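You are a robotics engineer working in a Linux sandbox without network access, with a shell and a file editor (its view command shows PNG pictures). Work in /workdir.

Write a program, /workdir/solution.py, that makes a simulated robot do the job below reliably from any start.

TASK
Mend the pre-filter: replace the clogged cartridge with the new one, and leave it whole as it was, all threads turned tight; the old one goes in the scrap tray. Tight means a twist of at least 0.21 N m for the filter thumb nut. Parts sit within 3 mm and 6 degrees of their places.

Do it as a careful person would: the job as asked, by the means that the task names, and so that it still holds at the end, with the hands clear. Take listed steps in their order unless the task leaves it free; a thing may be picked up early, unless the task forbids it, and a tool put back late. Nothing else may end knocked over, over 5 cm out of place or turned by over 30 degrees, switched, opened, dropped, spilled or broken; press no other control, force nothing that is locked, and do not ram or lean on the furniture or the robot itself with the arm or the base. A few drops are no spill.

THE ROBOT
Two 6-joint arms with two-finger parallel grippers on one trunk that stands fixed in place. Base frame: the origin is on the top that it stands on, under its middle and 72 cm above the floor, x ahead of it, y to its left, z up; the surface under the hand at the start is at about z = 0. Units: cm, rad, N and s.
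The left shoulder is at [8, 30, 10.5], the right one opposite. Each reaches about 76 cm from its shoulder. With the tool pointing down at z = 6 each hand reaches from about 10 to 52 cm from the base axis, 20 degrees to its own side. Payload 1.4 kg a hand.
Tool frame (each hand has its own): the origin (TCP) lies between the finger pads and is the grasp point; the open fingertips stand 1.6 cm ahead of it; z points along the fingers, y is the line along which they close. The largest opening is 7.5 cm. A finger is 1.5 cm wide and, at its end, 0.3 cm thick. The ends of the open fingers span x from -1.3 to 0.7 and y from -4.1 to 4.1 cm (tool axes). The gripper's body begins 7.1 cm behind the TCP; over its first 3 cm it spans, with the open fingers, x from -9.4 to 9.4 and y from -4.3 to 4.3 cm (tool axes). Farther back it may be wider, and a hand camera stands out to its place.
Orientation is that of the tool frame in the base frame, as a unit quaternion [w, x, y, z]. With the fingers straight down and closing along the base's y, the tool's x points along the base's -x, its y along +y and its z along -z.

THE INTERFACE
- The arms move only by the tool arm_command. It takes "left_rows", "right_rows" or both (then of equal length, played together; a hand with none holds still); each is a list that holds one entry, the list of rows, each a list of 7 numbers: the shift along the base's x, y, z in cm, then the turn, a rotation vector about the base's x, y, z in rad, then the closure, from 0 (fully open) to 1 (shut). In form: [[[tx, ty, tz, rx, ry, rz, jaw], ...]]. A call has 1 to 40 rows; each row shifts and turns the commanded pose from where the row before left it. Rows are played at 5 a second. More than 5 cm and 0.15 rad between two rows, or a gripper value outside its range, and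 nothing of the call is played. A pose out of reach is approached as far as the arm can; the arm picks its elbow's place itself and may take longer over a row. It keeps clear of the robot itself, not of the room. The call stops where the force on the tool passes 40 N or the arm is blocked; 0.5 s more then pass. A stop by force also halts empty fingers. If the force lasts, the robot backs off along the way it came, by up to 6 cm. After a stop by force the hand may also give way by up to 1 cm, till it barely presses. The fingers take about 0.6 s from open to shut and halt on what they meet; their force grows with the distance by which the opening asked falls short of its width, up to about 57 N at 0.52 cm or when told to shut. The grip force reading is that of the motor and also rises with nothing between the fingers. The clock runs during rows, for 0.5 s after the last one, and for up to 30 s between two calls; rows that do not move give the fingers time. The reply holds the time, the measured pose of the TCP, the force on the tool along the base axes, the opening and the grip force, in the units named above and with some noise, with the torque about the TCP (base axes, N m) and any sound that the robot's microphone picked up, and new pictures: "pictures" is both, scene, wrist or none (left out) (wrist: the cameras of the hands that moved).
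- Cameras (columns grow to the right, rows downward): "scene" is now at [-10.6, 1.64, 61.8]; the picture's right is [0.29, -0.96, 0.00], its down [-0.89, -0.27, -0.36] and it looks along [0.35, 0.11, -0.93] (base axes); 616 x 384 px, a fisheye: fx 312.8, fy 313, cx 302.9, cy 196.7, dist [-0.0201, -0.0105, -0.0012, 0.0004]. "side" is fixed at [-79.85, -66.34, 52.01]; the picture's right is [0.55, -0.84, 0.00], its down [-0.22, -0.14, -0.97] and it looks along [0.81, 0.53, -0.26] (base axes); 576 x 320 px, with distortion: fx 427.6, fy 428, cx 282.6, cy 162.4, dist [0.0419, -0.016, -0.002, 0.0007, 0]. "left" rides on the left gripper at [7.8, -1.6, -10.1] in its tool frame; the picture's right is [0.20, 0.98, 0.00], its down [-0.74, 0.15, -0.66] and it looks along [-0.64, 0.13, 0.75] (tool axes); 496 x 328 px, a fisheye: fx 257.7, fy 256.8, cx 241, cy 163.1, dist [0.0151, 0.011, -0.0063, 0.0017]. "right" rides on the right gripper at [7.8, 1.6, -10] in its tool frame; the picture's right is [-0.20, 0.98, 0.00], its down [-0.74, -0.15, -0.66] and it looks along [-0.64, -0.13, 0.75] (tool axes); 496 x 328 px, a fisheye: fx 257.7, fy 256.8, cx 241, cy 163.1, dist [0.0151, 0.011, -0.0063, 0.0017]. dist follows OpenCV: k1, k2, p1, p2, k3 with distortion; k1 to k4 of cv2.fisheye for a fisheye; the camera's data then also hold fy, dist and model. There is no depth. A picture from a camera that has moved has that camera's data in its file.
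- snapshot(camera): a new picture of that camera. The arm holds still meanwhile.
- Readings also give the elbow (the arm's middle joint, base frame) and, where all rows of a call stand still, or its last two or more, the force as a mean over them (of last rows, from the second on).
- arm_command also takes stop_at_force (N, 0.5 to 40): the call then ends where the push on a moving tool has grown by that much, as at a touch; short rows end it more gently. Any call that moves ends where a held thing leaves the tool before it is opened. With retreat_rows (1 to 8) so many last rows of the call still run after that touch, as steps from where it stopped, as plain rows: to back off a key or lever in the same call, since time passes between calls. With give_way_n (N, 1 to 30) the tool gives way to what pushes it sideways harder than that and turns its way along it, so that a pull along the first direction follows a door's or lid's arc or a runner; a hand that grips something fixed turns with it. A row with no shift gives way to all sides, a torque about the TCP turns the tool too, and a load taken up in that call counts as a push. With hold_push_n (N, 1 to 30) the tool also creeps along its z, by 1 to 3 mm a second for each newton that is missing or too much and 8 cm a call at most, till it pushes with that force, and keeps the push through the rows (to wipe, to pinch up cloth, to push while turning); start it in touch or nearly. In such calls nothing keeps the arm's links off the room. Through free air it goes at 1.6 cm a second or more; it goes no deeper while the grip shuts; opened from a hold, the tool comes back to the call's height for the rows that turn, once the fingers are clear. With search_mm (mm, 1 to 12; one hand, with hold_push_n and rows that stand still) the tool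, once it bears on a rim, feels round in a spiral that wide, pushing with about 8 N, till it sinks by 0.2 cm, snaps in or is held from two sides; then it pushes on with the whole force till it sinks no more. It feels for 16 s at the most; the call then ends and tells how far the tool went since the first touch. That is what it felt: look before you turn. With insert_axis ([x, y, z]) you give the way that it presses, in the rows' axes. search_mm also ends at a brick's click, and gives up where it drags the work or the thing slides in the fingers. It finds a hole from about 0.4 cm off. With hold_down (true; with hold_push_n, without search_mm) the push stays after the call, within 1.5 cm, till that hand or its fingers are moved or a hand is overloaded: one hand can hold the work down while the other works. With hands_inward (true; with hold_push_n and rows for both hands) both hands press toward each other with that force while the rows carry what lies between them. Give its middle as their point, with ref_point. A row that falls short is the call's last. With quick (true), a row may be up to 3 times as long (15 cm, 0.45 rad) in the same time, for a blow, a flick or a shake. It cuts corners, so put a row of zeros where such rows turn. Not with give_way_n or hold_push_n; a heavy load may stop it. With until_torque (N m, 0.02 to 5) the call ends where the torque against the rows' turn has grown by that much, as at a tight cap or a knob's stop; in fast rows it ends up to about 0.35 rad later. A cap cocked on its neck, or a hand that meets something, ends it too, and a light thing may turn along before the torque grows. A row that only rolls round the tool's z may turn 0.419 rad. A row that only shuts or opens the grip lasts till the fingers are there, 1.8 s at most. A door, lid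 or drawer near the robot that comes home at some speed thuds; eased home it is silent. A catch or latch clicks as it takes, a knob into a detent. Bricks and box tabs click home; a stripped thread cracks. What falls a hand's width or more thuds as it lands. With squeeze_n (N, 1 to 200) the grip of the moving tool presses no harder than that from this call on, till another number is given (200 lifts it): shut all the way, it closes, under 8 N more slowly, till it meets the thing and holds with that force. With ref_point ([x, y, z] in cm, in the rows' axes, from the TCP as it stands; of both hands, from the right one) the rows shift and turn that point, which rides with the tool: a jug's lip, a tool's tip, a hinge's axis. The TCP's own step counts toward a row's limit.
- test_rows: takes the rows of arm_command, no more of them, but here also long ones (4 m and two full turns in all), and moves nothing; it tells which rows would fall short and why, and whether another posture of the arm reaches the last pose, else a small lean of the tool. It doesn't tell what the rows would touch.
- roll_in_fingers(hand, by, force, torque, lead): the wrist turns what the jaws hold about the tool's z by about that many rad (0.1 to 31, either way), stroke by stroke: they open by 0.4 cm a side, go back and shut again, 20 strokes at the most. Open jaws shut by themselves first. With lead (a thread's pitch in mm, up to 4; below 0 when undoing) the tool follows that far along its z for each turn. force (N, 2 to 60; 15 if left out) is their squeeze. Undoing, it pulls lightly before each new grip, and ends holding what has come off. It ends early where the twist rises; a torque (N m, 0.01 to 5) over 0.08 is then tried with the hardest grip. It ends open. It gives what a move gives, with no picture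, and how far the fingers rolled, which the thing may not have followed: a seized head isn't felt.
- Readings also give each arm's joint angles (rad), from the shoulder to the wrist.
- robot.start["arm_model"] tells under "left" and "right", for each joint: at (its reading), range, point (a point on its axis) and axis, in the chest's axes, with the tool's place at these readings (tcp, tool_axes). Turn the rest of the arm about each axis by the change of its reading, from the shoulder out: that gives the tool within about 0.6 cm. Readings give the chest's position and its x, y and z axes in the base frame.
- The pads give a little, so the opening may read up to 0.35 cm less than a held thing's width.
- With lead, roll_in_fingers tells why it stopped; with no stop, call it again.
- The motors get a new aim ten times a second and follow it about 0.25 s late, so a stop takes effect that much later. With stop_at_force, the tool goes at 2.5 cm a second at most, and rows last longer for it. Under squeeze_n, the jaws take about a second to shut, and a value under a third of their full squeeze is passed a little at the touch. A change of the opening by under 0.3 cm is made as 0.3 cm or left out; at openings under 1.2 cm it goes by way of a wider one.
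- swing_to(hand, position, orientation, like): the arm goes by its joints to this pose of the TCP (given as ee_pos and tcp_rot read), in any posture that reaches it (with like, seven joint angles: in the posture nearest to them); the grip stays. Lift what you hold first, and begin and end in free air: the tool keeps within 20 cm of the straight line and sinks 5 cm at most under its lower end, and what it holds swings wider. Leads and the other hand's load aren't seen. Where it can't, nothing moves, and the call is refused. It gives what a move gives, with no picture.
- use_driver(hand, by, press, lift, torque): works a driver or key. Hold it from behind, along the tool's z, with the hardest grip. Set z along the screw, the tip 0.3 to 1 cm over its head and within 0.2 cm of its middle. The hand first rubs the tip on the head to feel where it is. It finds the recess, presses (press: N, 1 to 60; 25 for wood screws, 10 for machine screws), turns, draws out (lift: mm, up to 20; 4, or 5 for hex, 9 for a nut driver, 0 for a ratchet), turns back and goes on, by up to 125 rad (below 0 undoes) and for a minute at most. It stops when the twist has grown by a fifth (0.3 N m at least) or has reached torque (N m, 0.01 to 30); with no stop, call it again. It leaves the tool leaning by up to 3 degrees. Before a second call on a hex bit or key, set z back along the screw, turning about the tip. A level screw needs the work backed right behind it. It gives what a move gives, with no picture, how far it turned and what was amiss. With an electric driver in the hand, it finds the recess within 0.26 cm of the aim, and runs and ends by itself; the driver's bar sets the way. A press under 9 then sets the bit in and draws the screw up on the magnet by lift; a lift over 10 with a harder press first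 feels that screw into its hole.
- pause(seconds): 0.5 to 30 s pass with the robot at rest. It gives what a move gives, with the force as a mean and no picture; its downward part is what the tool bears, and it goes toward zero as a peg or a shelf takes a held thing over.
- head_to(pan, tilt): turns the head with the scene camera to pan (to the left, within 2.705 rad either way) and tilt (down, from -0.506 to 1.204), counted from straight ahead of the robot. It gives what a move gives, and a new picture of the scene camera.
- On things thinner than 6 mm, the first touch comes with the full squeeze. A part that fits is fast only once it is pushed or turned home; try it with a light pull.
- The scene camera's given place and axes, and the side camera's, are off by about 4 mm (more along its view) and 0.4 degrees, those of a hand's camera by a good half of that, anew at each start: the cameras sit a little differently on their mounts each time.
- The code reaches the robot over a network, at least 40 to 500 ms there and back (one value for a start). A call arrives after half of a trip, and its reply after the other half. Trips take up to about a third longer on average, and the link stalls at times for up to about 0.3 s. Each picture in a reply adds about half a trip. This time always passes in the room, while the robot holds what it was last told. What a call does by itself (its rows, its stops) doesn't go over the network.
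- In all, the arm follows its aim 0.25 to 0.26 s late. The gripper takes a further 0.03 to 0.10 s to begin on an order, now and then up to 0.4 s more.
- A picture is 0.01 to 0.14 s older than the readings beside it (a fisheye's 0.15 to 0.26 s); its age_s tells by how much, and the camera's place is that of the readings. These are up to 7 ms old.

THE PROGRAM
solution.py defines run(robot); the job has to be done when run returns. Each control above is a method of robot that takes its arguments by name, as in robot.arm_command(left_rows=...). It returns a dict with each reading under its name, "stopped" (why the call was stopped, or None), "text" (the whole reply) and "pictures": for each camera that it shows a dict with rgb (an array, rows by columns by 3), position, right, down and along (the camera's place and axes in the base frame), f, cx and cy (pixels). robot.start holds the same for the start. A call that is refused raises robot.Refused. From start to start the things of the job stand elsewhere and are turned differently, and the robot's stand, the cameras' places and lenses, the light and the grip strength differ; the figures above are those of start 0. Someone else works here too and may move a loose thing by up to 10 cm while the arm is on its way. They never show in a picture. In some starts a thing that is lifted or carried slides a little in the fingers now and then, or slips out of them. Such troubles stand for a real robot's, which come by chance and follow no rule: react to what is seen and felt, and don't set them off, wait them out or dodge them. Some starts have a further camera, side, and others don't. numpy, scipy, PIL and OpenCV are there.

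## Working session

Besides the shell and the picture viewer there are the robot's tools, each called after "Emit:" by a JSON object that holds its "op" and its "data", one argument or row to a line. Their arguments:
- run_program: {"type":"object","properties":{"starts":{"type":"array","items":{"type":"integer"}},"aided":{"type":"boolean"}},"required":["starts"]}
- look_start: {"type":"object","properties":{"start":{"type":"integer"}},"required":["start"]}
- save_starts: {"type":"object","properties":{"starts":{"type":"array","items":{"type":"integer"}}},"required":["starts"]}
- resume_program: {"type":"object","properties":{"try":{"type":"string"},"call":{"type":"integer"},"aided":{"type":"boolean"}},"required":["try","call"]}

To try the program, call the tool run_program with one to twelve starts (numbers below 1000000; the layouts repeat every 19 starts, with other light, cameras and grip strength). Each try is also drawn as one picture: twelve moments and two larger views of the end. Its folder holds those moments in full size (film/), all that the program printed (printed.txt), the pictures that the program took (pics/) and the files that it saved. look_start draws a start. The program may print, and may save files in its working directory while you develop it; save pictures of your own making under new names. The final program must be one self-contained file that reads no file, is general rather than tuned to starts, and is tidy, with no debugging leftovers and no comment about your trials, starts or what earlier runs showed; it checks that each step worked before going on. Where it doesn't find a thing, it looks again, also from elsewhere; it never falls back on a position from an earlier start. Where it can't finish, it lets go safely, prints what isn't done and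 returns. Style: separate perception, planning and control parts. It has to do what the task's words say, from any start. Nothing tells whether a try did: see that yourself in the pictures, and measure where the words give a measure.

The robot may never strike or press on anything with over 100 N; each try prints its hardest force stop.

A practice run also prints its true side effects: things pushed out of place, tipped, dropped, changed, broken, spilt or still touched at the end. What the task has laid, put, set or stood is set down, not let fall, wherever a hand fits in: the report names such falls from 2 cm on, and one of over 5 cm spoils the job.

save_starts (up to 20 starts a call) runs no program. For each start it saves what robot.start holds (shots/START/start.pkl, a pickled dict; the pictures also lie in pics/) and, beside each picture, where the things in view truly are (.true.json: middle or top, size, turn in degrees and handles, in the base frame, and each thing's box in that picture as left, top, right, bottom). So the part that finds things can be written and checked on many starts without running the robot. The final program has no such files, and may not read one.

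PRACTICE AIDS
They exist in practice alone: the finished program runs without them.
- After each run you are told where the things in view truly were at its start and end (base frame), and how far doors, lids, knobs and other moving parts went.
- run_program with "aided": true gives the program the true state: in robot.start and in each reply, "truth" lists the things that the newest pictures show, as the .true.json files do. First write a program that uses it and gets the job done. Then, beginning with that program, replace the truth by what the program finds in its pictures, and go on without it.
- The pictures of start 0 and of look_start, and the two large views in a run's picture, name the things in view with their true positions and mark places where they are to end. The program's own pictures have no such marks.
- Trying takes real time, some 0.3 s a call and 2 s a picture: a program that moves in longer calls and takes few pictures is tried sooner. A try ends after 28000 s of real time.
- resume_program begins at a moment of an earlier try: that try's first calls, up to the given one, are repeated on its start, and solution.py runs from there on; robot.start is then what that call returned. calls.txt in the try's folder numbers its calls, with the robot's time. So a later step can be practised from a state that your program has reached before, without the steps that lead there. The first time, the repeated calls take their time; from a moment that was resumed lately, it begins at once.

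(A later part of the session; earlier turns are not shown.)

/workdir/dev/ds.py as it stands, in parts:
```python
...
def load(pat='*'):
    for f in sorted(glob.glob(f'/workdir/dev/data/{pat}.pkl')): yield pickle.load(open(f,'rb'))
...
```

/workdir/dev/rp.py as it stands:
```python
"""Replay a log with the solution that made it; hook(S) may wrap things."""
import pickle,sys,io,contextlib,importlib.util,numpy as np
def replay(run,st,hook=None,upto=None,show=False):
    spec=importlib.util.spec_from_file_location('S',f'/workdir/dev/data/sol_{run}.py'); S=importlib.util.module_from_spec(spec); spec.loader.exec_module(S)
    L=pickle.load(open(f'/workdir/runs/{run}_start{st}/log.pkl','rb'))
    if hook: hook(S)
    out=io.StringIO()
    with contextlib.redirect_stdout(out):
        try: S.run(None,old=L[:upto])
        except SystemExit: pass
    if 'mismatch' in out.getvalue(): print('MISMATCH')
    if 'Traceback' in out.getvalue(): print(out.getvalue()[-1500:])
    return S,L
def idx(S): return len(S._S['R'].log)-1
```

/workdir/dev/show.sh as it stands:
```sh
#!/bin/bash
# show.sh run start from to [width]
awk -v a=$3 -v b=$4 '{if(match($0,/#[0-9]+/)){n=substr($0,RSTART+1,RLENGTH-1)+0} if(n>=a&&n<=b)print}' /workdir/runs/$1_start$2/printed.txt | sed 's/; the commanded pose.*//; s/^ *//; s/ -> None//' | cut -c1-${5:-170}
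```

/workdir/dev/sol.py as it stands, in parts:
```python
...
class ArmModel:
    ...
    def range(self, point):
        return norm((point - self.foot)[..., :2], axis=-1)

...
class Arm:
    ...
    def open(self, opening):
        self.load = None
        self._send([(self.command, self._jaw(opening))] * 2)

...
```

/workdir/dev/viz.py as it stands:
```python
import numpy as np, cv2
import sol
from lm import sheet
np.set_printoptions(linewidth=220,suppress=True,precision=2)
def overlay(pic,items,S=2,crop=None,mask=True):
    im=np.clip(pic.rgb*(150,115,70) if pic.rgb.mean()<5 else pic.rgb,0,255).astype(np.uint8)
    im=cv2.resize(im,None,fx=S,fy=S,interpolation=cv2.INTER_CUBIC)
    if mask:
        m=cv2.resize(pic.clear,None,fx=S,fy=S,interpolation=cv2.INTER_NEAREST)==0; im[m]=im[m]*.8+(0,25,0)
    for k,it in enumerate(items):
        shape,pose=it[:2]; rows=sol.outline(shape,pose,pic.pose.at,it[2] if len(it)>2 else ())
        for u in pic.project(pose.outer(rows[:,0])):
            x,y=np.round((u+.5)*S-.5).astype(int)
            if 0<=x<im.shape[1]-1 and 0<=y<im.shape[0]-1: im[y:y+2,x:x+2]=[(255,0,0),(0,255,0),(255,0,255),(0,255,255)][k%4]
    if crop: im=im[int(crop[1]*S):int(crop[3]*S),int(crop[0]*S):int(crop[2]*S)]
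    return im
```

```bash
cd /workdir; dev/show.sh 016 36 0 260 200 | grep -v test_rows | grep -v stroke
```

```text
== #1 t=0.0 survey 
#1 t=0.0 snapshot  taken
#9 t=21.8 survey  left base [18.17  3.5  -0.  ] 104 true [18.7  2.7  0. ] new [19.47 30.53  0.5 ] [20.5 30.   0.5] scrap [ 20.1  -19.14   0.  ] [ 20.5 -20.    0. ]
== #10 t=21.8 calibrate 
#12 fit r4.5 d [-1.41 -1.85  0.03] s0.19 n110
#12 fit r14.0 d [-0.1  -4.84  1.03] s0.90 n95
#15 fit r4.5 d [-0.13 -0.12  0.65] s0.86 n119
calib 1 [17.8  -1.06  0.  ] misfit 0.03 mm
calib 2 [17.69 -0.77  0.  ] misfit 0.90 mm
calib 3 [17.66 -0.75  0.  ] misfit 0.78 mm
calib 4 [17.64 -0.7   0.  ] misfit 0.81 mm
calib 5 [17.66 -0.7   0.  ] misfit 0.93 mm
calib 6 [17.64 -0.69  0.  ] misfit 0.85 mm
calib 7 [17.62 -0.69  0.  ] misfit 0.81 mm
calib 8 [17.62 -0.7   0.  ] misfit 0.79 mm
calib 9 [17.62 -0.7   0.  ] misfit 0.81 mm
calib 10 [17.62 -0.7   0.  ] misfit 0.82 mm
#45 t=84.2 calibrate  err [ 1.22 -2.8  -0.47] [ 0.13 -0.46  0.11  0.83 -0.45  6.69 -0.77  0.74] mount [-0.02  0.23 -0.15] s0.97 wood [142. 118.  82.]
== #46 t=84.2 stow cap
#46 t=84.2 snapshot  taken
#49 fit r2.5 d [-0.06  0.09 -0.05] s0.86 n179
#49 t=87.8 locate_filter  [17.61 -0.67  0.  ] true [18.7  2.7  0. ]
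grip cap pitch 0.00 turn 0.00 from [17.61 -0.67 12.4 ] to [23.28 14.82  0.  ]
#55 t=94.1 settle [17.61 -0.67 14.45] 0.12 err [ 0.5  -0.87  0.26]
#56 t=96.5 shut 30.00 w 1.71
#57 t=98.3 arm_command  heard: pop
#57 t=98.3 pick cap ([23.28 14.82  0.  ] 3.00) [ 0.07 -0.    2.1 ] w 1.71
#64 t=110.3 feel [23.33 14.78  3.7 ] 3.60 0.40 -> True moved [  0.04  -1.66 -16.23] F [0.2, -0.4, 5.5] w 1.71
#67 t=114.2 release  ['clo', 'sea', 'bar', 'cov', 'thu'] [23.29 14.66 -0.02]
== #68 t=114.2 take_off_nut 
== #68 t=114.2 unscrew 
#70 fit r2.5 d [-0.04  0.02 -0.04] s0.90 n156
#70 t=119.6 locate_filter  [17.61 -0.67  0.  ] true [18.7  2.7  0. ]
#73 t=124.0 settle [17.61 -0.67 12.95] 0.12 err [-0.01 -0.36 -0.69]
#75 t=124.0 reach_nut  -> (-1.21 -2.96 0.54) 
== #116 t=243.2 stow thumb nut
#116 t=243.2 snapshot  taken
#119 fit r2.5 d [-0.05 -0.07  0.  ] s0.88 n157
#119 t=250.5 locate_filter  [17.59 -0.69  0.  ] true [18.7  2.7  0. ]
grip thumb nut pitch 0.00 turn 0.00 from [17.59 -0.69 11.7 ] to [31.97 31.03  0.  ]
#126 t=258.2 settle [17.59 -0.69 13.7 ] 0.12 err [ 0.72 -0.3  -0.89]
#127 t=260.2 shut 30.00 w 2.82
#128 t=262.5 pick thumb nut ([31.97 31.03  0.  ] 3.00) [-0.02  0.    1.88] w 2.82
#135 t=275.9 feel [31.96 31.03  3.48] 3.60 0.40 -> True moved [ -0.65   1.99 -16.55] F [1.3, 0.9, 7.0] w 2.82
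#138 t=280.0 release  ['clo', 'sea', 'bar', 'cov'] [31.9  31.25 -0.06]
== #139 t=280.0 stow cover
#139 t=280.0 snapshot  taken
#142 fit r2.5 d [-0.05  0.03 -0.  ] s0.89 n114
#142 t=287.2 locate_filter  [17.61 -0.69  0.  ] true [18.7  2.7  0. ]
grip cover pitch 0.00 turn 0.00 from [17.61 -0.69  9.6 ] to [28.55 42.91  0.  ]
#146 t=291.9 settle [17.61 -0.69 12.15] 0.12 err [ 0.28 -0.27 -0.32]
#147 t=293.9 shut 30.00 w 5.55
#148 t=296.9 pick cover ([28.55 42.91  0.  ] 3.00) [0.06 0.   2.46] w 5.55
#155 t=311.6 feel [28.61 42.94  4.06] 3.60 0.40 -> True moved [ -1.72  -0.24 -15.69] F [1.8, 0.8, 5.5] w 5.55
#158 t=315.5 release  ['clo', 'sea', 'bar'] [28.37 42.9   0.03]
== #159 t=315.5 stow barrel
#159 t=315.5 snapshot  taken
#162 fit r2.5 d [-0.07 -0.03 -0.02] s0.82 n108
#162 t=323.5 locate_filter  [17.6  -0.72  0.  ] true [18.7  2.7  0. ]
grip barrel pitch 0.25 turn 0.00 from [17.6  -0.72  3.  ] to [20.04 51.87  0.  ]
#167 t=330.1 settle [17.6  -0.72  9.2 ] 0.12 err [ 0.08  0.2  -0.53]
#168 t=332.1 shut 30.00 w 5.49
#169 t=336.4 pick barrel ([20.04 51.87  0.  ] 3.00) [ 1.46 -0.01  5.95] w 5.49
#176 t=352.1 feel [20.02 51.84  7.72] 3.60 0.40 -> True moved [ -2.45  -2.34 -14.27] F [0.2, 0.4, 10.9] w 5.49
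#179 t=356.1 release  ['clo', 'sea'] [19.75 51.64  0.17]
== #180 t=356.1 stow seal
#180 t=356.1 snapshot  taken
#183 fit r2.5 d [ 0.    0.11 -0.03] s0.71 n141
#183 t=364.8 locate_filter  [17.62 -0.71  0.  ] true [18.7  2.7  0. ]
grip seal pitch 0.00 turn 0.00 from [17.62 -0.71  9.  ] to [ 8.34 12.14  0.  ]
#191 t=373.6 settle [17.62 -0.71 11.05] 0.12 err [ 0.4  -1.34 -1.28]
#192 t=376.4 shut 16.00 w 3.63
#193 t=379.4 pick seal ([ 8.34 12.14  0.  ] 3.00) [0.09 0.   1.94] w 3.63
#196 t=385.9 feel [ 8.35 12.06  3.54] 3.60 0.40 -> True moved [-0.86  2.78 14.46] F [4.3, -20.8, 27.8] w 3.63
#199 t=389.9 release  ['clo'] [ 8.24 12.51  3.05]
== #200 t=389.9 discard 
#202 fit r2.5 d [-0.04  0.18  0.07] s0.64 n144
#202 t=394.8 locate_filter  [17.62 -0.63  0.  ] true [18.7  2.7  0. ]
grip clogged cartridge pitch 0.25 turn 0.00 from [17.62 -0.63  3.  ] to [ 20.1  -19.14   0.4 ]
#206 t=400.3 settle [17.62 -0.63  8.2 ] 0.12 err [-0.71 -0.18 -0.76]
#207 t=402.7 shut 30.00 w 3.5
#208 t=407.1 pick clogged cartridge ([ 20.1  -19.14   0.4 ] 3.00) [ 1.21 -0.01  4.81] w 3.5
#211 fit r2.5 d [-0.58 -1.56  0.23] s0.45 n56
#211 t=412.0 locate_scrap_tray  [ 19.52 -20.71   0.23] vs truth(rel) [ 0.95 26.26  2.27] mm tilt 0
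#214 t=417.6 feel [ 19.13 -19.26   6.96] 3.60 0.40 -> True moved [-0.54 -0.24  5.53] F [2.4, -5.2, 6.5] w 3.5
#217 t=421.6 release  [] [ 19.08 -19.33   2.55]
#220 fit r2.5 d [-0.01 -2.73  0.03] s0.82 n85
#220 t=426.2 locate_scrap_tray  [ 19.51 -23.44   0.26] vs truth(rel) [ 0.86 -1.06  2.59] mm tilt 0
== #221 t=426.2 mount new cartridge
#223 fit r2.5 d [-0.12 -0.12  0.22] s0.23 n112
#223 fit r12.0 d [-0.4  -3.71  0.33] s0.88 n113
#226 fit r2.5 d [-0.04 -0.01  0.32] s0.89 n113
#226 t=440.3 locate_part new cartridge [19.03 26.82  0.82] vs truth(rel) [-3.94  1.54  3.22] mm tilt 0
grip new cartridge pitch 0.20 turn -0.45 from [19.03 26.82  0.82] to [17.62 -0.63  3.  ]
#233 t=447.7 settle [19.03 26.82  5.47] 0.12 err [ 0.09 -0.85 -0.62]
#234 t=450.0 shut 30.00 w 3.5
#235 t=452.4 pick new cartridge ([17.62 -0.63  3.  ] 10.90) [ 0.96 -0.04  4.49] w 3.5
#238 fit r2.5 d [-0.04 -0.28  0.02] s0.69 n89
#238 t=459.0 locate_filter  [17.61 -0.72  0.  ] true [18.7  2.7  0. ]
#241 t=462.9 feel [17.63 -0.78 18.49] 0.10 1.00 -> False moved [ 2.52  0.32 -1.45] F [-0.3, -3.4, 3.6] w 3.5
#242 peck level 4.8 off [0.29 1.  ] drift [0.69 0.92] F [1.3, -4.1, 2.1] w 3.5
#242 t=465.1 trim [17.63 -0.78 18.39] err [ 1.1  -0.32 -2.2 ] F 2.1 bias [ -7.08 -21.27  14.98  -9.55  -4.78  -0.77]
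#243 peck level 0.8 off [1.16 4.9 ] drift [-0.13  1.16] F [1.7, -1.5, 5.7] w 3.5
held fit d [-0.37  0.57  0.35] turn [ 0.44  0.83 -0.  ] s0.76 n122
#245 t=470.9 measure_grasp 0.03 [1.01 0.02 4.52] w 3.5 vs truth(rel) [1.33 0.28 0.91] mm tilt 2
#246 peck level -6.6 off [-0.84 -0.13] drift [-1.    0.89] F [1.9, -2.5, 1.7] w 3.5
#255 t=488.5 feel [17.5  -0.81 17.03] 9.90 1.20 -> False moved [  0.62   0.08 -93.77] F [-0.5, -0.6, 4.8] w 3.5
#255 t=488.5 slide_down  rest 0.2 off [-0.14 -0.62]
#258 t=492.5 release  ['new'] [ 19.08 -19.33   2.55]
== #259 t=492.5 mount seal
```

```bash
cd /workdir; ls runs/016_start36/film; sed -n 190,200p runs/016_start36/calls.txt | cut -c1-200; python - <<'E'
import pickle
L=pickle.load(open('runs/016_start36/log.pkl','rb'))
for i in range(192,200):
    r=L[i]; print(i,r['call'][0],r.get('left_ee_pos'),r.get('left_contact_force'),r.get('left_joint angles'),r.get('left_elbow'), [l for l in r['text'].split('\n') if not l.startswith(('left_','right_','chest','head','time'))][:3])
E
ls runs/016_start36/pics | head -80 | tr '\n' ' '
```

```text
00_0s.png
01_30s.png
02_67s.png
03_85s.png
04_127s.png
05_182s.png
06_257s.png
07_336s.png
08_445s.png
09_523s.png
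10_615s.png
11_689s.png
190 372.6 s arm_command
191 373.6 s arm_command
192 376.4 s arm_command
193 379.4 s arm_command
194 379.8 s test_rows
195 384.4 s arm_command
196 385.9 s arm_command
197 386.8 s arm_command
198 388.3 s arm_command
199 389.9 s arm_command
200 390.2 s test_rows
192 arm_command [17.71, -0.34, 11.31] [-0.1, -2.8, 0.7] [1.206, 0.253, 0.0, 1.573, 1.189, 1.576, -0.014] [9.11, 22.0, 36.12] ["left joints allow a turn about the tool's z of: [2.094, -2.094]"]
193 arm_command [17.89, -0.2, 16.26] [-0.9, 3.4, -2.6] [1.201, 0.276, 0.0, 1.346, 1.4, 1.576, -0.021] [9.31, 21.39, 35.92] ["left joints allow a turn about the tool's z of: [2.094, -2.094]"]
194 test_rows None None None None ['every row is in reach']
195 arm_command [7.57, 12.5, 5.12] [4.1, -16.0, 24.3] [1.48, -0.246, 0.0, 2.325, 0.977, 1.578, 0.035] [5.59, 34.4, 36.08] ["left joints allow a turn about the tool's z of: [0.0, -2.269]"]
196 arm_command [7.52, 12.52, 5.05] [4.3, -20.8, 27.8] [1.48, -0.243, 0.0, 2.327, 0.976, 1.576, 0.035] [5.61, 34.3, 36.1] ["left joints allow a turn about the tool's z of: [0.0, -2.094]"]
197 arm_command [7.61, 12.29, 5.23] [0.4, -6.4, 5.7] [1.475, -0.241, 0.0, 2.316, 0.979, 1.574, 0.03] [5.61, 34.3, 36.1] ["left joints allow a turn about the tool's z of: [2.269, -2.269]"]
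198 arm_command [7.66, 12.32, 5.25] [-0.8, -4.3, 2.9] [1.471, -0.241, 0.0, 2.316, 0.981, 1.573, 0.03] [5.61, 34.3, 36.1] ["left joints allow a turn about the tool's z of: [2.269, -2.269]"]
199 arm_command [7.84, 12.23, 7.69] [-0.7, 0.9, -2.8] [1.464, -0.265, 0.0, 2.232, 1.079, 1.574, 0.024] [5.49, 34.89, 36.0] ["left joints allow a turn about the tool's z of: [2.269, -2.269]"]
000_left.json 000_left.png 000_right.json 000_right.png 000_scene.json 000_scene.png 000_side.json 000_side.png 001_scene.json 001_scene.png 007_scene.json 007_scene.png 011_scene.json 011_scene.png 015_left.json 015_left.png 018_left.json 018_left.png 022_left.json 022_left.png 026_left.json 026_left.png 030_left.json 030_left.png 033_left.json 033_left.png 037_left.json 037_left.png 041_left.json 041_left.png 045_left.json 045_left.png 048_left.json 048_left.png 052_left.json 052_left.png 056_left.json 056_left.png 058_scene.json 058_scene.png 061_left.json 061_left.png 087_left.json 087_left.png 144_scene.json 144_scene.png 147_left.json 147_left.png 169_scene.json 169_scene.png 172_left.json 172_left.png 191_scene.json 191_scene.png 194_left.json 194_left.png 214_scene.json 214_scene.png 217_left.json 217_left.png 237_left.json 237_left.png 247_left.json 247_left.png 257_left.json 257_left.png 260_left.json 260_left.png 263_left.json 263_left.png 276_left.json 276_left.png 284_left.json 284_left.png 301_left.json 301_left.png 304_left.json 304_left.png 307_left.json 307_left.png 
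```

View /workdir/runs/016_start36/film.png

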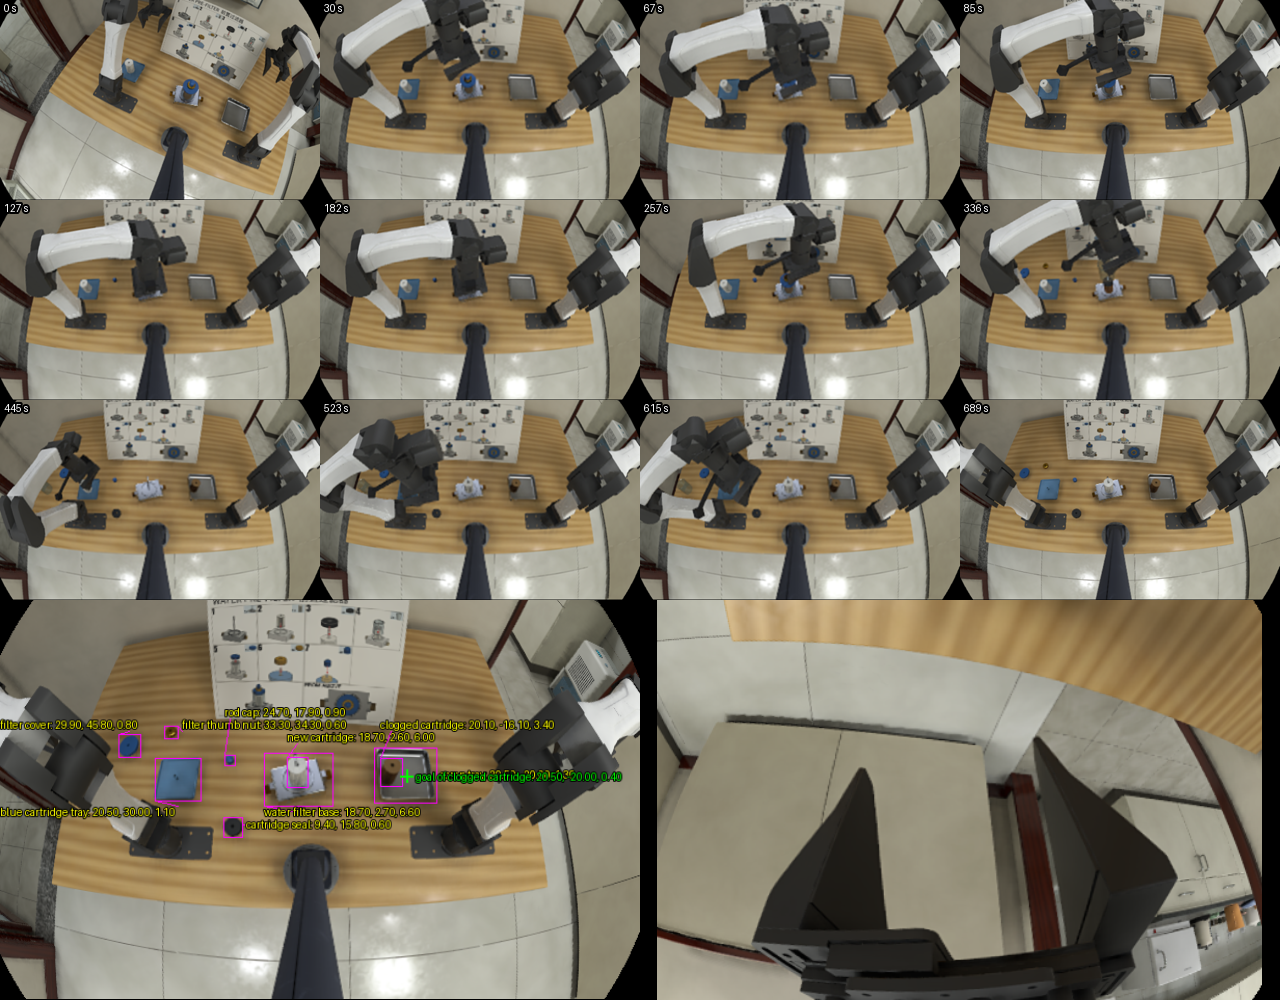

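```bash
cd /workdir; dev/show.sh 016 32 0 48 200 | grep -v test_rows | grep -v 'calib '; echo ...; dev/show.sh 016 32 155 182 200 | grep -v test_rows ; echo ...; dev/show.sh 016 32 298 445 200 | grep -v test_rows | grep -v stroke
```

```text
== #1 t=0.0 survey 
#1 t=0.0 snapshot  taken
#9 t=20.9 survey  left base [16.23  5.67 -0.  ] 103 true [16.   5.7  0. ] new [18.6 24.1  0.5] [18.8 24.6  0.5] scrap [ 20.69 -20.18   0.  ] [ 20.5 -20.    0. ]
== #10 t=20.9 calibrate 
#12 fit r4.5 d [ 0.43  0.41 -0.  ] s0.91 n113
#42 t=76.9 calibrate  err [-0.05  0.4  -0.08] [ 0.14 -0.5   0.08  0.96 -0.53 -0.8  -1.3   1.23] mount [-0.02  0.09 -0.13] s0.97 wood [173. 138.  90.]
== #43 t=76.9 stow cap
#43 t=76.9 snapshot  taken
#46 fit r2.5 d [-0.02  0.15 -0.03] s0.87 n179
#46 t=80.1 locate_filter  [16.24  5.59  0.  ] true [16.   5.7  0. ]
grip cap pitch 0.10 turn 0.00 from [16.24  5.59 12.4 ] to [30.83 27.01  0.  ]
...
#156 t=297.1 release  ['clo', 'sea', 'bar'] [26.15 46.68 -0.12]
== #157 t=297.1 stow barrel
#157 t=297.1 snapshot  taken
#160 fit r2.5 d [ 0.   -0.01 -0.06] s0.83 n107
#160 t=304.8 locate_filter  [16.23  5.56  0.  ] true [16.   5.7  0. ]
grip barrel pitch 0.25 turn 0.00 from [16.23  5.56  3.  ] to [16.39 53.84  0.  ]
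#165 t=310.7 settle [16.23  5.56  9.2 ] 0.12 err [-0.97 -0.11 -0.39]
#166 t=312.4 shut 30.00 w 5.43
#167 t=316.5 pick barrel ([16.39 53.84  0.  ] 3.00) [1.5  0.03 5.98] w 5.37
#174 t=330.7 feel [16.38 53.82  7.76] 3.60 0.40 -> True moved [ -0.96   1.55 -15.51] F [1.5, -0.2, 8.6] w 5.37
#177 t=334.5 release  ['clo', 'sea'] [16.23 54.02  0.05]
== #178 t=334.5 stow seal
#178 t=334.5 snapshot  taken
#181 fit r2.5 d [-0.02 -0.   -0.1 ] s0.78 n140
#181 t=342.8 locate_filter  [16.24  5.53  0.  ] true [16.   5.7  0. ]
grip seal pitch 0.10 turn 0.00 from [16.24  5.53  9.  ] to [ 4.28 54.94  0.  ]
...
#301 t=549.4 settle [16.31 53.94  5.98] 0.12 err [ 0.37 -0.76 -0.38]
#302 t=551.3 shut 30.00 w 5.37
#303 t=553.6 pick barrel ([16.19  5.47  3.  ] 10.90) [ 1.41 -0.02  5.84] w 5.37
held fit d [2.03 0.32 0.82] turn [0.33 0.02 0.  ] s0.40 n141
#304 t=554.5 measure_grasp 0.30 [ 1.41 -0.02  5.84] w 5.37 vs truth(rel) [ 0.81  5.35 -0.75] mm tilt 0
#307 fit r2.5 d [ 0.07 -0.18 -0.01] s0.75 n68
#307 t=563.1 locate_filter  [16.22  5.41  0.  ] true [16.   5.7  0. ]
#319 t=581.1 feel [16.2   5.46 19.91] 9.70 1.00 -> False moved [ -0.63   0.68 -94.92] F [0.4, 0.8, 4.4] w 5.37
#320 peck level 9.1 off [-0.44 -0.45] drift [-0.31 -0.32] F [0.5, -0.1, 5.4] w 5.37
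#320 t=583.3 trim [16.2   5.46 10.21] err [-0.42  0.16  2.15] F 5.4 bias [  8.    -2.78   4.8  -11.07  -0.84   5.65]
#321 peck level 8.1 off [-0.01  1.1 ] drift [-1.97 -2.08] F [-2.1, 0.8, 18.1] w 5.37
#323 peck level 0.7 off [2.25 0.14] drift [-0.45 -1.57] F [0.6, -0.1, 11.9] w 5.37
#324 peck level 0.5 off [1.06 0.73] drift [-0.73 -0.86] F [0.0, 0.2, 11.3] w 5.37
#325 peck level 0.6 off [ 1.11 -0.32] drift [-0.51 -0.73] F [1.6, 0.3, 11.1] w 5.37
#326 peck level 0.4 off [-0.01  0.16] drift [-0.36 -0.28] F [-0.6, -0.4, 12.2] w 5.37
#327 peck level 0.6 off [-0.22 -1.12] drift [-0.96 -0.31] F [1.1, 0.3, 12.2] w 5.37
#328 peck level 0.8 off [ 2.29 -1.89] drift [-0.29 -0.85] F [1.2, -0.3, 12.7] w 5.37
#329 peck level 0.6 off [ 0.48 -0.22] drift [-1.07  0.61] F [1.4, 1.1, 12.4] w 5.37
#330 peck level 0.6 off [ 0.9  -1.28] drift [-1.15  0.5 ] F [0.4, 0.8, 12.7] w 5.37
#331 peck level 0.5 off [-1.36  0.64] drift [-1.13  0.71] F [-0.2, 0.4, 11.8] w 5.37
#332 peck level 0.6 off [ 2.56 -0.33] drift [-1.28  0.95] F [1.3, 1.0, 12.6] w 5.37
#333 peck level 0.4 off [-0.79 -1.04] drift [-0.57  0.84] F [0.1, 1.4, 12.5] w 5.37
#334 peck level 0.9 off [-0.46 -2.16] drift [-2.09  0.98] F [1.2, -0.4, 12.7] w 5.37
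#335 peck level 1.1 off [0.3  1.95] drift [-1.31  1.25] F [-0.1, 0.0, 13.2] w 5.37
#336 peck level 0.6 off [ 1.36 -0.92] drift [-1.19  2.12] F [1.0, 1.5, 11.7] w 5.37
#337 peck level 0.6 off [ 4.17 -0.06] drift [-0.93  2.49] F [1.0, 0.4, 12.9] w 5.37
#338 peck level 0.6 off [2.08 0.82] drift [-1.22  1.52] F [0.9, 0.5, 13.0] w 5.37
#339 peck level 0.7 off [ 1.04 -2.23] drift [-1.19  1.99] F [0.8, 0.2, 13.0] w 5.37
#340 peck level 0.5 off [-1.44 -0.46] drift [-0.8   2.21] F [-0.9, 0.1, 12.8] w 5.37
#341 peck level 0.7 off [ 3.48 -0.08] drift [-1.33  3.37] F [1.3, 0.3, 12.6] w 5.37
#342 peck level 0.4 off [ 2.98 -0.98] drift [-1.97  3.33] F [0.4, 2.0, 12.9] w 5.37
#343 peck level 0.6 off [0.7  0.33] drift [-0.82  2.32] F [-0.2, 0.8, 12.7] w 5.37
#344 peck level 1.0 off [1.82 2.05] drift [-1.65  2.86] F [-0.7, 0.5, 14.1] w 5.37
#345 peck level 1.1 off [-0.41  1.32] drift [-1.29  2.83] F [-0.9, 0.7, 14.3] w 5.37
#346 peck level 0.6 off [ 4.02 -0.26] drift [-1.55  4.21] F [0.6, 0.8, 13.0] w 5.37
#347 peck level 0.2 off [-1.05 -1.38] drift [-0.49  3.87] F [1.8, 0.9, 13.3] w 5.37
#348 peck level 0.7 off [ 3.47 -1.99] drift [-1.57  3.84] F [1.5, 0.3, 13.8] w 5.37
!! #348 t=672.0 TROUBLE the barrel does not go onto the rod
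== #349 t=672.0 recover 
#351 t=677.8 snapshot  taken
#358 t=692.0 feel [16.38 53.81  8.42] 3.60 0.40 -> True moved [  7.73   2.54 -16.2 ] F [1.6, 1.0, 12.3] w 5.37
#361 t=696.6 release  ['new', 'sea'] [17.19 54.09 -0.02]
#361 t=696.6 recover  ['new', 'sea'] {'cap': array([30.92, 27.15, -0.2 ]), 'thu': array([31.04, 37.51, -0.19]), 'cov': array([26.15, 46.68, -0.12]), 'clo': array([ 19.87, -19.01,   2.02]), 'bar': arra
== #362 t=696.6 mount barrel
#364 fit r2.5 d [ 0.15  0.15 -0.06] s0.81 n166
#364 t=701.1 locate_part barrel [17.34 54.24 -0.08] vs truth(rel) [ 1.17  6.33 -0.77] mm tilt 0
grip barrel pitch 0.25 turn 0.00 from [17.34 54.24 -0.08] to [16.22  5.41  3.  ]
#372 t=709.8 settle [17.34 54.24  5.97] 0.12 err [ 4.    0.7  -3.24]
#375 fit r2.5 d [-0.03  0.02 -0.02] s0.84 n163
#375 t=714.7 locate_part barrel [17.31 54.26 -0.1 ] vs truth(rel) [ 0.9   6.56 -0.96] mm tilt 0
grip barrel pitch 0.25 turn 0.00 from [17.31 54.26 -0.1 ] to [16.22  5.41  3.  ]
#383 t=723.3 settle [17.31 54.26  5.95] 0.12 err [ 3.17 -0.39 -2.34]
#386 fit r2.5 d [ 0.04 -0.02 -0.06] s0.80 n161
#386 t=728.1 locate_part barrel [17.35 54.25 -0.16] vs truth(rel) [ 1.26  6.41 -1.57] mm tilt 0
grip barrel pitch 0.25 turn 0.00 from [17.35 54.25 -0.16] to [16.22  5.41  3.  ]
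#394 t=736.7 settle [17.35 54.25  5.89] 0.12 err [ 2.11 -0.58 -1.19]
#395 t=738.6 shut 30.00 w 5.37
#396 t=740.9 pick barrel ([16.22  5.41  3.  ] 10.90) [ 1.49 -0.01  5.74] w 5.37
held fit d [1.1  0.71 1.66] turn [0.5 0.2 0. ] s0.43 n138
#397 t=741.8 measure_grasp 0.30 [ 1.49 -0.01  5.74] w 5.37 vs truth(rel) [ 1.81  6.4  -1.1 ] mm tilt 0
#400 fit r2.5 d [ 0.08 -0.12 -0.02] s0.79 n57
#400 t=750.4 locate_filter  [16.25  5.37  0.  ] true [16.   5.7  0. ]
#407 t=760.7 feel [16.27  5.34 19.83] 9.70 1.00 -> True moved [  5.72  12.02 -36.34] F [1.8, 0.1, 13.2] w 5.35
!! #407 t=760.7 TROUBLE something is in the way of the barrel
== #408 t=760.7 recover 
#410 t=763.9 snapshot  taken
#415 t=776.1 feel [16.41 53.87  7.53] 3.60 0.40 -> True moved [ 3.95 -0.7  -7.61] F [1.0, 1.6, 9.6] w 5.35
#418 t=779.8 release  ['new', 'sea'] [16.78 53.75  0.84]
#418 t=779.8 recover  ['new', 'sea'] {'cap': array([30.92, 27.15, -0.2 ]), 'thu': array([31.04, 37.51, -0.19]), 'cov': array([26.15, 46.68, -0.12]), 'clo': array([ 19.87, -19.01,   2.02]), 'bar': arra
== #419 t=779.8 mount barrel
#421 fit r2.5 d [ 0.23  0.28 -0.85] s0.83 n159
#421 t=784.3 locate_part barrel [17.01 54.03 -0.01] vs truth(rel) [ 0.56  6.58 -0.06] mm tilt 0
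grip barrel pitch 0.25 turn 0.00 from [17.01 54.03 -0.01] to [16.25  5.37  3.  ]
#429 t=793.1 settle [17.01 54.03  6.04] 0.12 err [ 2.93 -1.8  -1.59]
#430 t=795.0 shut 30.00 w 5.37
#431 t=797.3 pick barrel ([16.25  5.37  3.  ] 10.90) [ 1.43 -0.02  5.74] w 5.37
held fit d [ 1.52  0.36 -0.17] turn [0.51 0.41 0.  ] s0.44 n139
#432 t=798.2 measure_grasp 0.30 [ 1.43 -0.02  5.74] w 5.37 vs truth(rel) [1.47 5.88 0.67] mm tilt 1
#435 fit r2.5 d [ 0.05 -0.1  -0.04] s0.75 n59
#435 t=806.9 locate_filter  [16.28  5.36  0.  ] true [16.   5.7  0. ]
#442 t=817.2 feel [16.27  5.36 19.81] 9.70 1.00 -> True moved [  6.86  11.24 -38.7 ] F [1.1, 0.0, 12.4] w 5.37
!! #442 t=817.2 TROUBLE something is in the way of the barrel
== #443 t=817.2 recover 
#445 t=820.4 snapshot  taken
```

```bash
cd /workdir; ls runs/016_start32/film; cat dev/lm.py dev/q2.py; python - <<'E'
import pickle
L=pickle.load(open('runs/016_start32/log.pkl','rb'))
for i in range(255,len(L)):
    r=L[i]
    if r.get('truth'):
        print(i,r['time'],[(x['name'][-7:],x['centre'],x['tilt']) for x in r['truth'] if 'centre' in x and x['name'] in('filter barrel','cartridge seal','new cartridge','water filter base')])
E
```

```text
00_0s.png
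01_41s.png
02_77s.png
03_118s.png
04_193s.png
05_278s.png
06_353s.png
07_485s.png
08_601s.png
09_714s.png
10_806s.png
11_901s.png
import sys,pickle,numpy as np,cv2
from PIL import Image, ImageDraw
def sheet(ims,labels=None,cols=4,scale=1.,out='/workdir/tmp/m.png'):
    P=[]
    for i,a in enumerate(ims):
        im=Image.fromarray(np.ascontiguousarray(a).astype(np.uint8)).convert('RGB')
        if scale!=1: im=im.resize((int(im.width*scale),int(im.height*scale)),Image.BICUBIC)
        if labels: ImageDraw.Draw(im).text((3,3),str(labels[i]),fill=(255,255,0))
        P.append(im)
    w=max(i.width for i in P);h=max(i.height for i in P)
    W=Image.new('RGB',(w*min(cols,len(P)),h*((len(P)+cols-1)//cols)))
    for i,im in enumerate(P): W.paste(im,(w*(i%cols),h*(i//cols)))
    W.save(out)
if __name__=='__main__':
    L=pickle.load(open(sys.argv[1],'rb')); idx=[int(x) for x in sys.argv[2].split(',')]
    sheet([list(L[i]['pictures'].values())[0]['rgb'] for i in idx],[f"{i} {L[i].get('what')}" for i in idx],int(sys.argv[3]) if len(sys.argv)>3 else 4,float(sys.argv[4]) if len(sys.argv)>4 else 1,sys.argv[5] if len(sys.argv)>5 else '/workdir/tmp/m.png')
from rp import *
import viz, sol
from lm import sheet
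got=[]
def hook(S):
    f=S.see_filter
    def g(picture,stack,guess,radius,blockers=()):
        if idx(S) in (408,414) and not any(x[0]==idx(S) for x in got):
            fit=S._bf(picture,S.filter_shape(stack),guess,radius,S.STANDING,blockers,S.half_turn(radius))
            got.append((idx(S),picture,S.filter_shape(stack),fit,blockers))
        return f(picture,stack,guess,radius,blockers)
    S.see_filter=g
S,L=replay('015',20,hook,416)
ims=[]
for i,p,sh,fit,b in got:
    ims+= [viz.overlay(p,[],mask=False,S=1.5),viz.overlay(p,[(sh,fit.pose,b)],S=1.5)]
sheet(ims,cols=2)
255 469.5 [('er base', [16.0, 5.7, 6.6], 0), ('rtridge', [15.9, 5.7, 7.7], 1), ('ge seal', [4.1, 54.5, 0.6], 0), (' barrel', [15.9, 53.6, 3.6], 0)]
256 471.0 [('er base', [16.0, 5.7, 6.6], 0), ('rtridge', [15.9, 5.7, 6.5], 1), ('ge seal', [4.1, 54.5, 0.6], 0), (' barrel', [15.9, 53.6, 3.6], 0)]
257 472.5 [('er base', [16.0, 5.7, 6.6], 0), ('rtridge', [15.9, 5.6, 6.0], 1), ('ge seal', [4.1, 54.5, 0.6], 0), (' barrel', [15.9, 53.6, 3.6], 0)]
258 473.5 [('er base', [16.0, 5.7, 6.6], 0), ('rtridge', [15.9, 5.6, 6.0], 1), ('ge seal', [4.1, 54.5, 0.6], 0), (' barrel', [15.9, 53.6, 3.6], 0)]
259 474.8 [('er base', [16.0, 5.7, 6.6], 0), ('rtridge', [16.0, 5.6, 6.0], 0), ('ge seal', [4.1, 54.5, 0.6], 0), (' barrel', [15.9, 53.6, 3.6], 0)]
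260 476.3 [('er base', [16.0, 5.7, 6.6], 0), ('rtridge', [16.0, 5.6, 6.0], 0), ('ge seal', [4.1, 54.5, 0.6], 0), (' barrel', [15.9, 53.6, 3.6], 0)]Traceback (most recent call last):
  File "<stdin>", line 6, in <module>
KeyError: 'time'
```

```bash
cd /workdir; python - <<'E'
import pickle
L=pickle.load(open('runs/016_start32/log.pkl','rb'))
for i in list(range(300,326))+[340,348,349,350,351]+list(range(394,410)):
    r=L[i]
    if r.get('truth'):
        print(i,r.get('time'),r.get('left_ee_pos'),r.get('left_contact_force'),[(x['name'][-7:],x['centre'],x['tilt']) for x in r['truth'] if 'centre' in x and x['name'] in('filter barrel','cartridge seal','water filter base')])
E
cd dev; python lm.py ../runs/016_start32/log.pkl 304,307,397,400 2 1.3
```

```text
300 548.5 [15.84, 53.16, 6.03] [1.0, -0.4, -1.3] [('er base', [16.0, 5.7, 6.6], 0), ('ge seal', [16.0, 5.7, 9.6], 0), (' barrel', [15.9, 53.6, 3.6], 0)]
301 549.4 [15.76, 53.14, 6.02] [0.9, -1.5, -0.5] [('er base', [16.0, 5.7, 6.6], 0), ('ge seal', [16.0, 5.7, 9.6], 0), (' barrel', [15.9, 53.6, 3.6], 0)]
302 551.3 [15.76, 53.15, 6.02] [-0.9, -1.1, 0.4] [('er base', [16.0, 5.7, 6.6], 0), ('ge seal', [16.0, 5.7, 9.6], 0), (' barrel', [16.1, 53.5, 3.6], 0)]
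303 553.6 [15.96, 53.43, 9.2] [0.3, -0.3, -2.4] [('er base', [16.0, 5.7, 6.6], 0), ('ge seal', [16.0, 5.7, 9.6], 0), (' barrel', [16.2, 53.9, 6.8], 0)]
304 554.5 [15.92, 53.38, 9.24] [0.5, 0.2, -1.6] [('er base', [16.0, 5.7, 6.6], 0), ('ge seal', [16.0, 5.7, 9.6], 0), (' barrel', [16.2, 53.9, 6.8], 0)]
305 None None None [('er base', [16.0, 5.7, 6.6], 0), ('ge seal', [16.0, 5.7, 9.6], 0), (' barrel', [16.2, 53.9, 6.8], 0)]
306 562.2 [9.37, 8.35, 21.29] [2.0, -2.7, 2.2] [('er base', [16.0, 5.7, 6.6], 0), ('ge seal', [16.0, 5.7, 9.6], 0), (' barrel', [8.6, 7.8, 18.3], 1)]
307 563.1 [9.37, 8.35, 21.28] [1.6, -2.2, 2.4] [('er base', [16.0, 5.7, 6.6], 0), ('ge seal', [16.0, 5.7, 9.6], 0), (' barrel', [8.6, 7.8, 18.3], 1)]
308 None None None [('er base', [16.0, 5.7, 6.6], 0), ('ge seal', [16.0, 5.7, 9.6], 0), (' barrel', [8.6, 7.8, 18.3], 1)]
309 565.8 [16.89, 6.13, 20.03] [0.2, -3.0, 3.5] [('er base', [16.0, 5.7, 6.6], 0), ('ge seal', [16.0, 5.7, 9.6], 0), (' barrel', [16.3, 5.6, 16.9], 2)]
310 567.3 [16.85, 6.05, 19.1] [1.0, -3.4, 1.0] [('er base', [16.0, 5.7, 6.6], 0), ('ge seal', [16.0, 5.7, 9.6], 0), (' barrel', [16.4, 5.5, 15.8], 2)]
311 568.8 [16.8, 6.02, 18.08] [1.4, -2.3, 2.7] [('er base', [16.0, 5.7, 6.6], 0), ('ge seal', [16.0, 5.7, 9.6], 0), (' barrel', [16.4, 5.5, 14.7], 2)]
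312 570.3 [16.72, 6.05, 17.15] [2.0, -3.2, 1.5] [('er base', [16.0, 5.7, 6.6], 0), ('ge seal', [16.0, 5.7, 9.6], 0), (' barrel', [16.3, 5.6, 13.8], 2)]
313 571.9 [16.7, 6.05, 16.16] [1.7, -2.7, 1.8] [('er base', [16.0, 5.7, 6.6], 0), ('ge seal', [16.0, 5.7, 9.6], 0), (' barrel', [16.3, 5.6, 12.8], 2)]
314 573.4 [16.69, 5.98, 15.16] [1.8, -2.8, 1.5] [('er base', [16.0, 5.7, 6.6], 0), ('ge seal', [16.0, 5.7, 9.6], 0), (' barrel', [16.3, 5.6, 11.8], 2)]
315 574.9 [16.54, 5.96, 14.29] [2.1, -2.5, 1.1] [('er base', [16.0, 5.7, 6.6], 0), ('ge seal', [16.0, 5.7, 9.6], 0), (' barrel', [16.2, 5.6, 10.9], 2)]
316 576.4 [16.53, 5.9, 13.25] [2.6, -2.8, 1.0] [('er base', [16.0, 5.7, 6.6], 0), ('ge seal', [16.0, 5.7, 9.6], 0), (' barrel', [16.2, 5.5, 9.9], 2)]
317 578.1 [16.45, 5.86, 12.28] [1.5, -2.3, 0.3] [('er base', [16.0, 5.7, 6.6], 0), ('ge seal', [16.0, 5.7, 9.6], 0), (' barrel', [16.1, 5.5, 8.9], 2)]
318 579.6 [16.42, 5.8, 11.52] [1.5, -1.2, 1.9] [('er base', [16.0, 5.7, 6.6], 0), ('ge seal', [16.0, 5.7, 9.6], 0), (' barrel', [16.1, 5.5, 8.2], 2)]
319 581.1 [16.38, 5.8, 10.59] [0.4, 0.8, 4.4] [('er base', [16.0, 5.7, 6.6], 0), ('ge seal', [16.0, 5.7, 9.6], 0), (' barrel', [16.1, 5.5, 7.3], 2)]
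320 583.3 [16.43, 5.76, 10.6] [0.5, -0.1, 5.4] [('er base', [16.0, 5.7, 6.6], 0), ('ge seal', [16.0, 5.7, 9.6], 0), (' barrel', [16.1, 5.5, 7.3], 2)]
321 586.2 [16.52, 5.98, 10.47] [-2.1, 0.8, 18.1] [('er base', [16.0, 5.7, 6.6], 0), ('ge seal', [16.0, 5.7, 9.6], 0), (' barrel', [16.2, 5.6, 7.2], 4)]
322 588.3 [16.69, 5.93, 11.44] [-0.6, 3.1, -2.4] [('er base', [16.0, 5.7, 6.6], 0), ('ge seal', [16.0, 5.7, 9.6], 0), (' barrel', [16.2, 5.5, 8.1], 3)]
323 591.2 [16.58, 5.6, 10.56] [0.6, -0.1, 11.9] [('er base', [16.0, 5.7, 6.6], 0), ('ge seal', [16.0, 5.7, 9.6], 0), (' barrel', [16.2, 5.3, 7.3], 2)]
324 594.4 [16.58, 5.74, 10.54] [0.0, 0.2, 11.3] [('er base', [16.0, 5.7, 6.6], 0), ('ge seal', [16.0, 5.7, 9.6], 0), (' barrel', [16.2, 5.4, 7.3], 2)]
325 597.6 [16.49, 5.7, 10.54] [1.6, 0.3, 11.1] [('er base', [16.0, 5.7, 6.6], 0), ('ge seal', [16.0, 5.7, 9.6], 0), (' barrel', [16.1, 5.3, 7.3], 2)]
340 646.0 [16.37, 5.94, 10.54] [-0.9, 0.1, 12.8] [('er base', [16.0, 5.7, 6.6], 0), ('ge seal', [16.0, 5.7, 9.6], 0), (' barrel', [16.0, 5.6, 7.3], 2)]
348 672.0 [16.44, 5.45, 10.56] [1.5, 0.3, 13.8] [('er base', [16.0, 5.7, 6.6], 0), ('ge seal', [16.0, 5.7, 9.6], 0), (' barrel', [16.1, 5.1, 7.3], 3)]
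349 672.9 [16.64, 5.54, 10.6] [-0.7, -3.2, 4.1] [('er base', [16.0, 5.7, 6.6], 0), ('ge seal', [16.0, 5.7, 9.6], 0), (' barrel', [16.1, 5.1, 7.3], 3)]
350 677.8 [17.48, 5.97, 20.47] [-1.9, 2.2, -3.4] [('er base', [16.0, 5.7, 6.6], 0), ('ge seal', [16.0, 5.7, 9.6], 0), (' barrel', [16.9, 5.3, 17.2], 3)]
351 None None None [('er base', [16.0, 5.7, 6.6], 0), ('ge seal', [16.0, 5.7, 9.6], 0), (' barrel', [16.8, 5.4, 17.2], 3)]
394 736.7 [16.95, 53.54, 5.86] [1.1, 0.1, -0.5] [('er base', [16.0, 5.7, 6.6], 0), ('ge seal', [16.0, 5.7, 9.6], 0), (' barrel', [17.0, 53.9, 3.6], 0)]
395 738.6 [16.93, 53.55, 5.86] [0.3, 0.1, 0.1] [('er base', [16.0, 5.7, 6.6], 0), ('ge seal', [16.0, 5.7, 9.6], 0), (' barrel', [17.2, 53.8, 3.6], 0)]
396 740.9 [17.1, 53.77, 8.63] [-0.4, 0.6, -2.2] [('er base', [16.0, 5.7, 6.6], 0), ('ge seal', [16.0, 5.7, 9.6], 0), (' barrel', [17.3, 54.1, 6.3], 0)]
397 741.8 [17.06, 53.7, 8.63] [0.7, -0.8, -3.1] [('er base', [16.0, 5.7, 6.6], 0), ('ge seal', [16.0, 5.7, 9.6], 0), (' barrel', [17.2, 54.0, 6.3], 0)]
398 None None None [('er base', [16.0, 5.7, 6.6], 0), ('ge seal', [16.0, 5.7, 9.6], 0), (' barrel', [17.2, 54.0, 6.3], 0)]
399 749.5 [10.03, 9.0, 20.79] [1.3, -2.1, 2.1] [('er base', [16.0, 5.7, 6.6], 0), ('ge seal', [16.0, 5.7, 9.6], 0), (' barrel', [9.3, 8.6, 18.0], 2)]
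400 750.4 [10.01, 9.0, 20.78] [1.0, -1.9, 1.4] [('er base', [16.0, 5.7, 6.6], 0), ('ge seal', [16.0, 5.7, 9.6], 0), (' barrel', [9.2, 8.6, 18.0], 2)]
401 None None None [('er base', [16.0, 5.7, 6.6], 0), ('ge seal', [16.0, 5.7, 9.6], 0), (' barrel', [9.2, 8.6, 18.0], 2)]
402 753.1 [17.42, 6.85, 19.46] [0.3, -2.7, 2.7] [('er base', [16.0, 5.7, 6.6], 0), ('ge seal', [16.0, 5.7, 9.6], 0), (' barrel', [16.8, 6.5, 16.8], 2)]
403 754.6 [17.37, 6.74, 18.52] [0.6, -2.7, 2.0] [('er base', [16.0, 5.7, 6.6], 0), ('ge seal', [16.0, 5.7, 9.6], 0), (' barrel', [16.8, 6.5, 15.8], 2)]
404 756.1 [17.33, 6.74, 17.6] [1.5, -2.2, 1.2] [('er base', [16.0, 5.7, 6.6], 0), ('ge seal', [16.0, 5.7, 9.6], 0), (' barrel', [16.8, 6.5, 14.9], 2)]
405 757.6 [17.31, 6.68, 16.62] [1.4, -2.9, 1.6] [('er base', [16.0, 5.7, 6.6], 0), ('ge seal', [16.0, 5.7, 9.6], 0), (' barrel', [16.8, 6.4, 13.9], 2)]
406 759.2 [17.17, 6.8, 16.42] [1.6, -1.2, 6.9] [('er base', [16.0, 5.7, 6.6], 0), ('ge seal', [16.0, 5.7, 9.6], 4), (' barrel', [16.7, 6.5, 13.7], 3)]
407 760.7 [17.07, 6.86, 16.37] [1.8, 0.1, 13.2] [('er base', [16.0, 5.7, 6.6], 0), ('ge seal', [15.9, 5.6, 9.6], 4), (' barrel', [16.7, 6.6, 13.7], 4)]
408 761.6 [17.42, 7.13, 16.44] [-1.5, -2.5, 3.5] [('er base', [16.0, 5.7, 6.6], 0), ('ge seal', [16.0, 5.7, 9.7], 4), (' barrel', [16.8, 6.7, 13.8], 5)]
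409 763.9 [18.07, 7.96, 19.71] [-1.8, 1.8, -3.7] [('er base', [16.0, 5.7, 6.6], 0), ('ge seal', [16.0, 5.7, 9.6], 0), (' barrel', [17.4, 7.4, 17.1], 5)]
```

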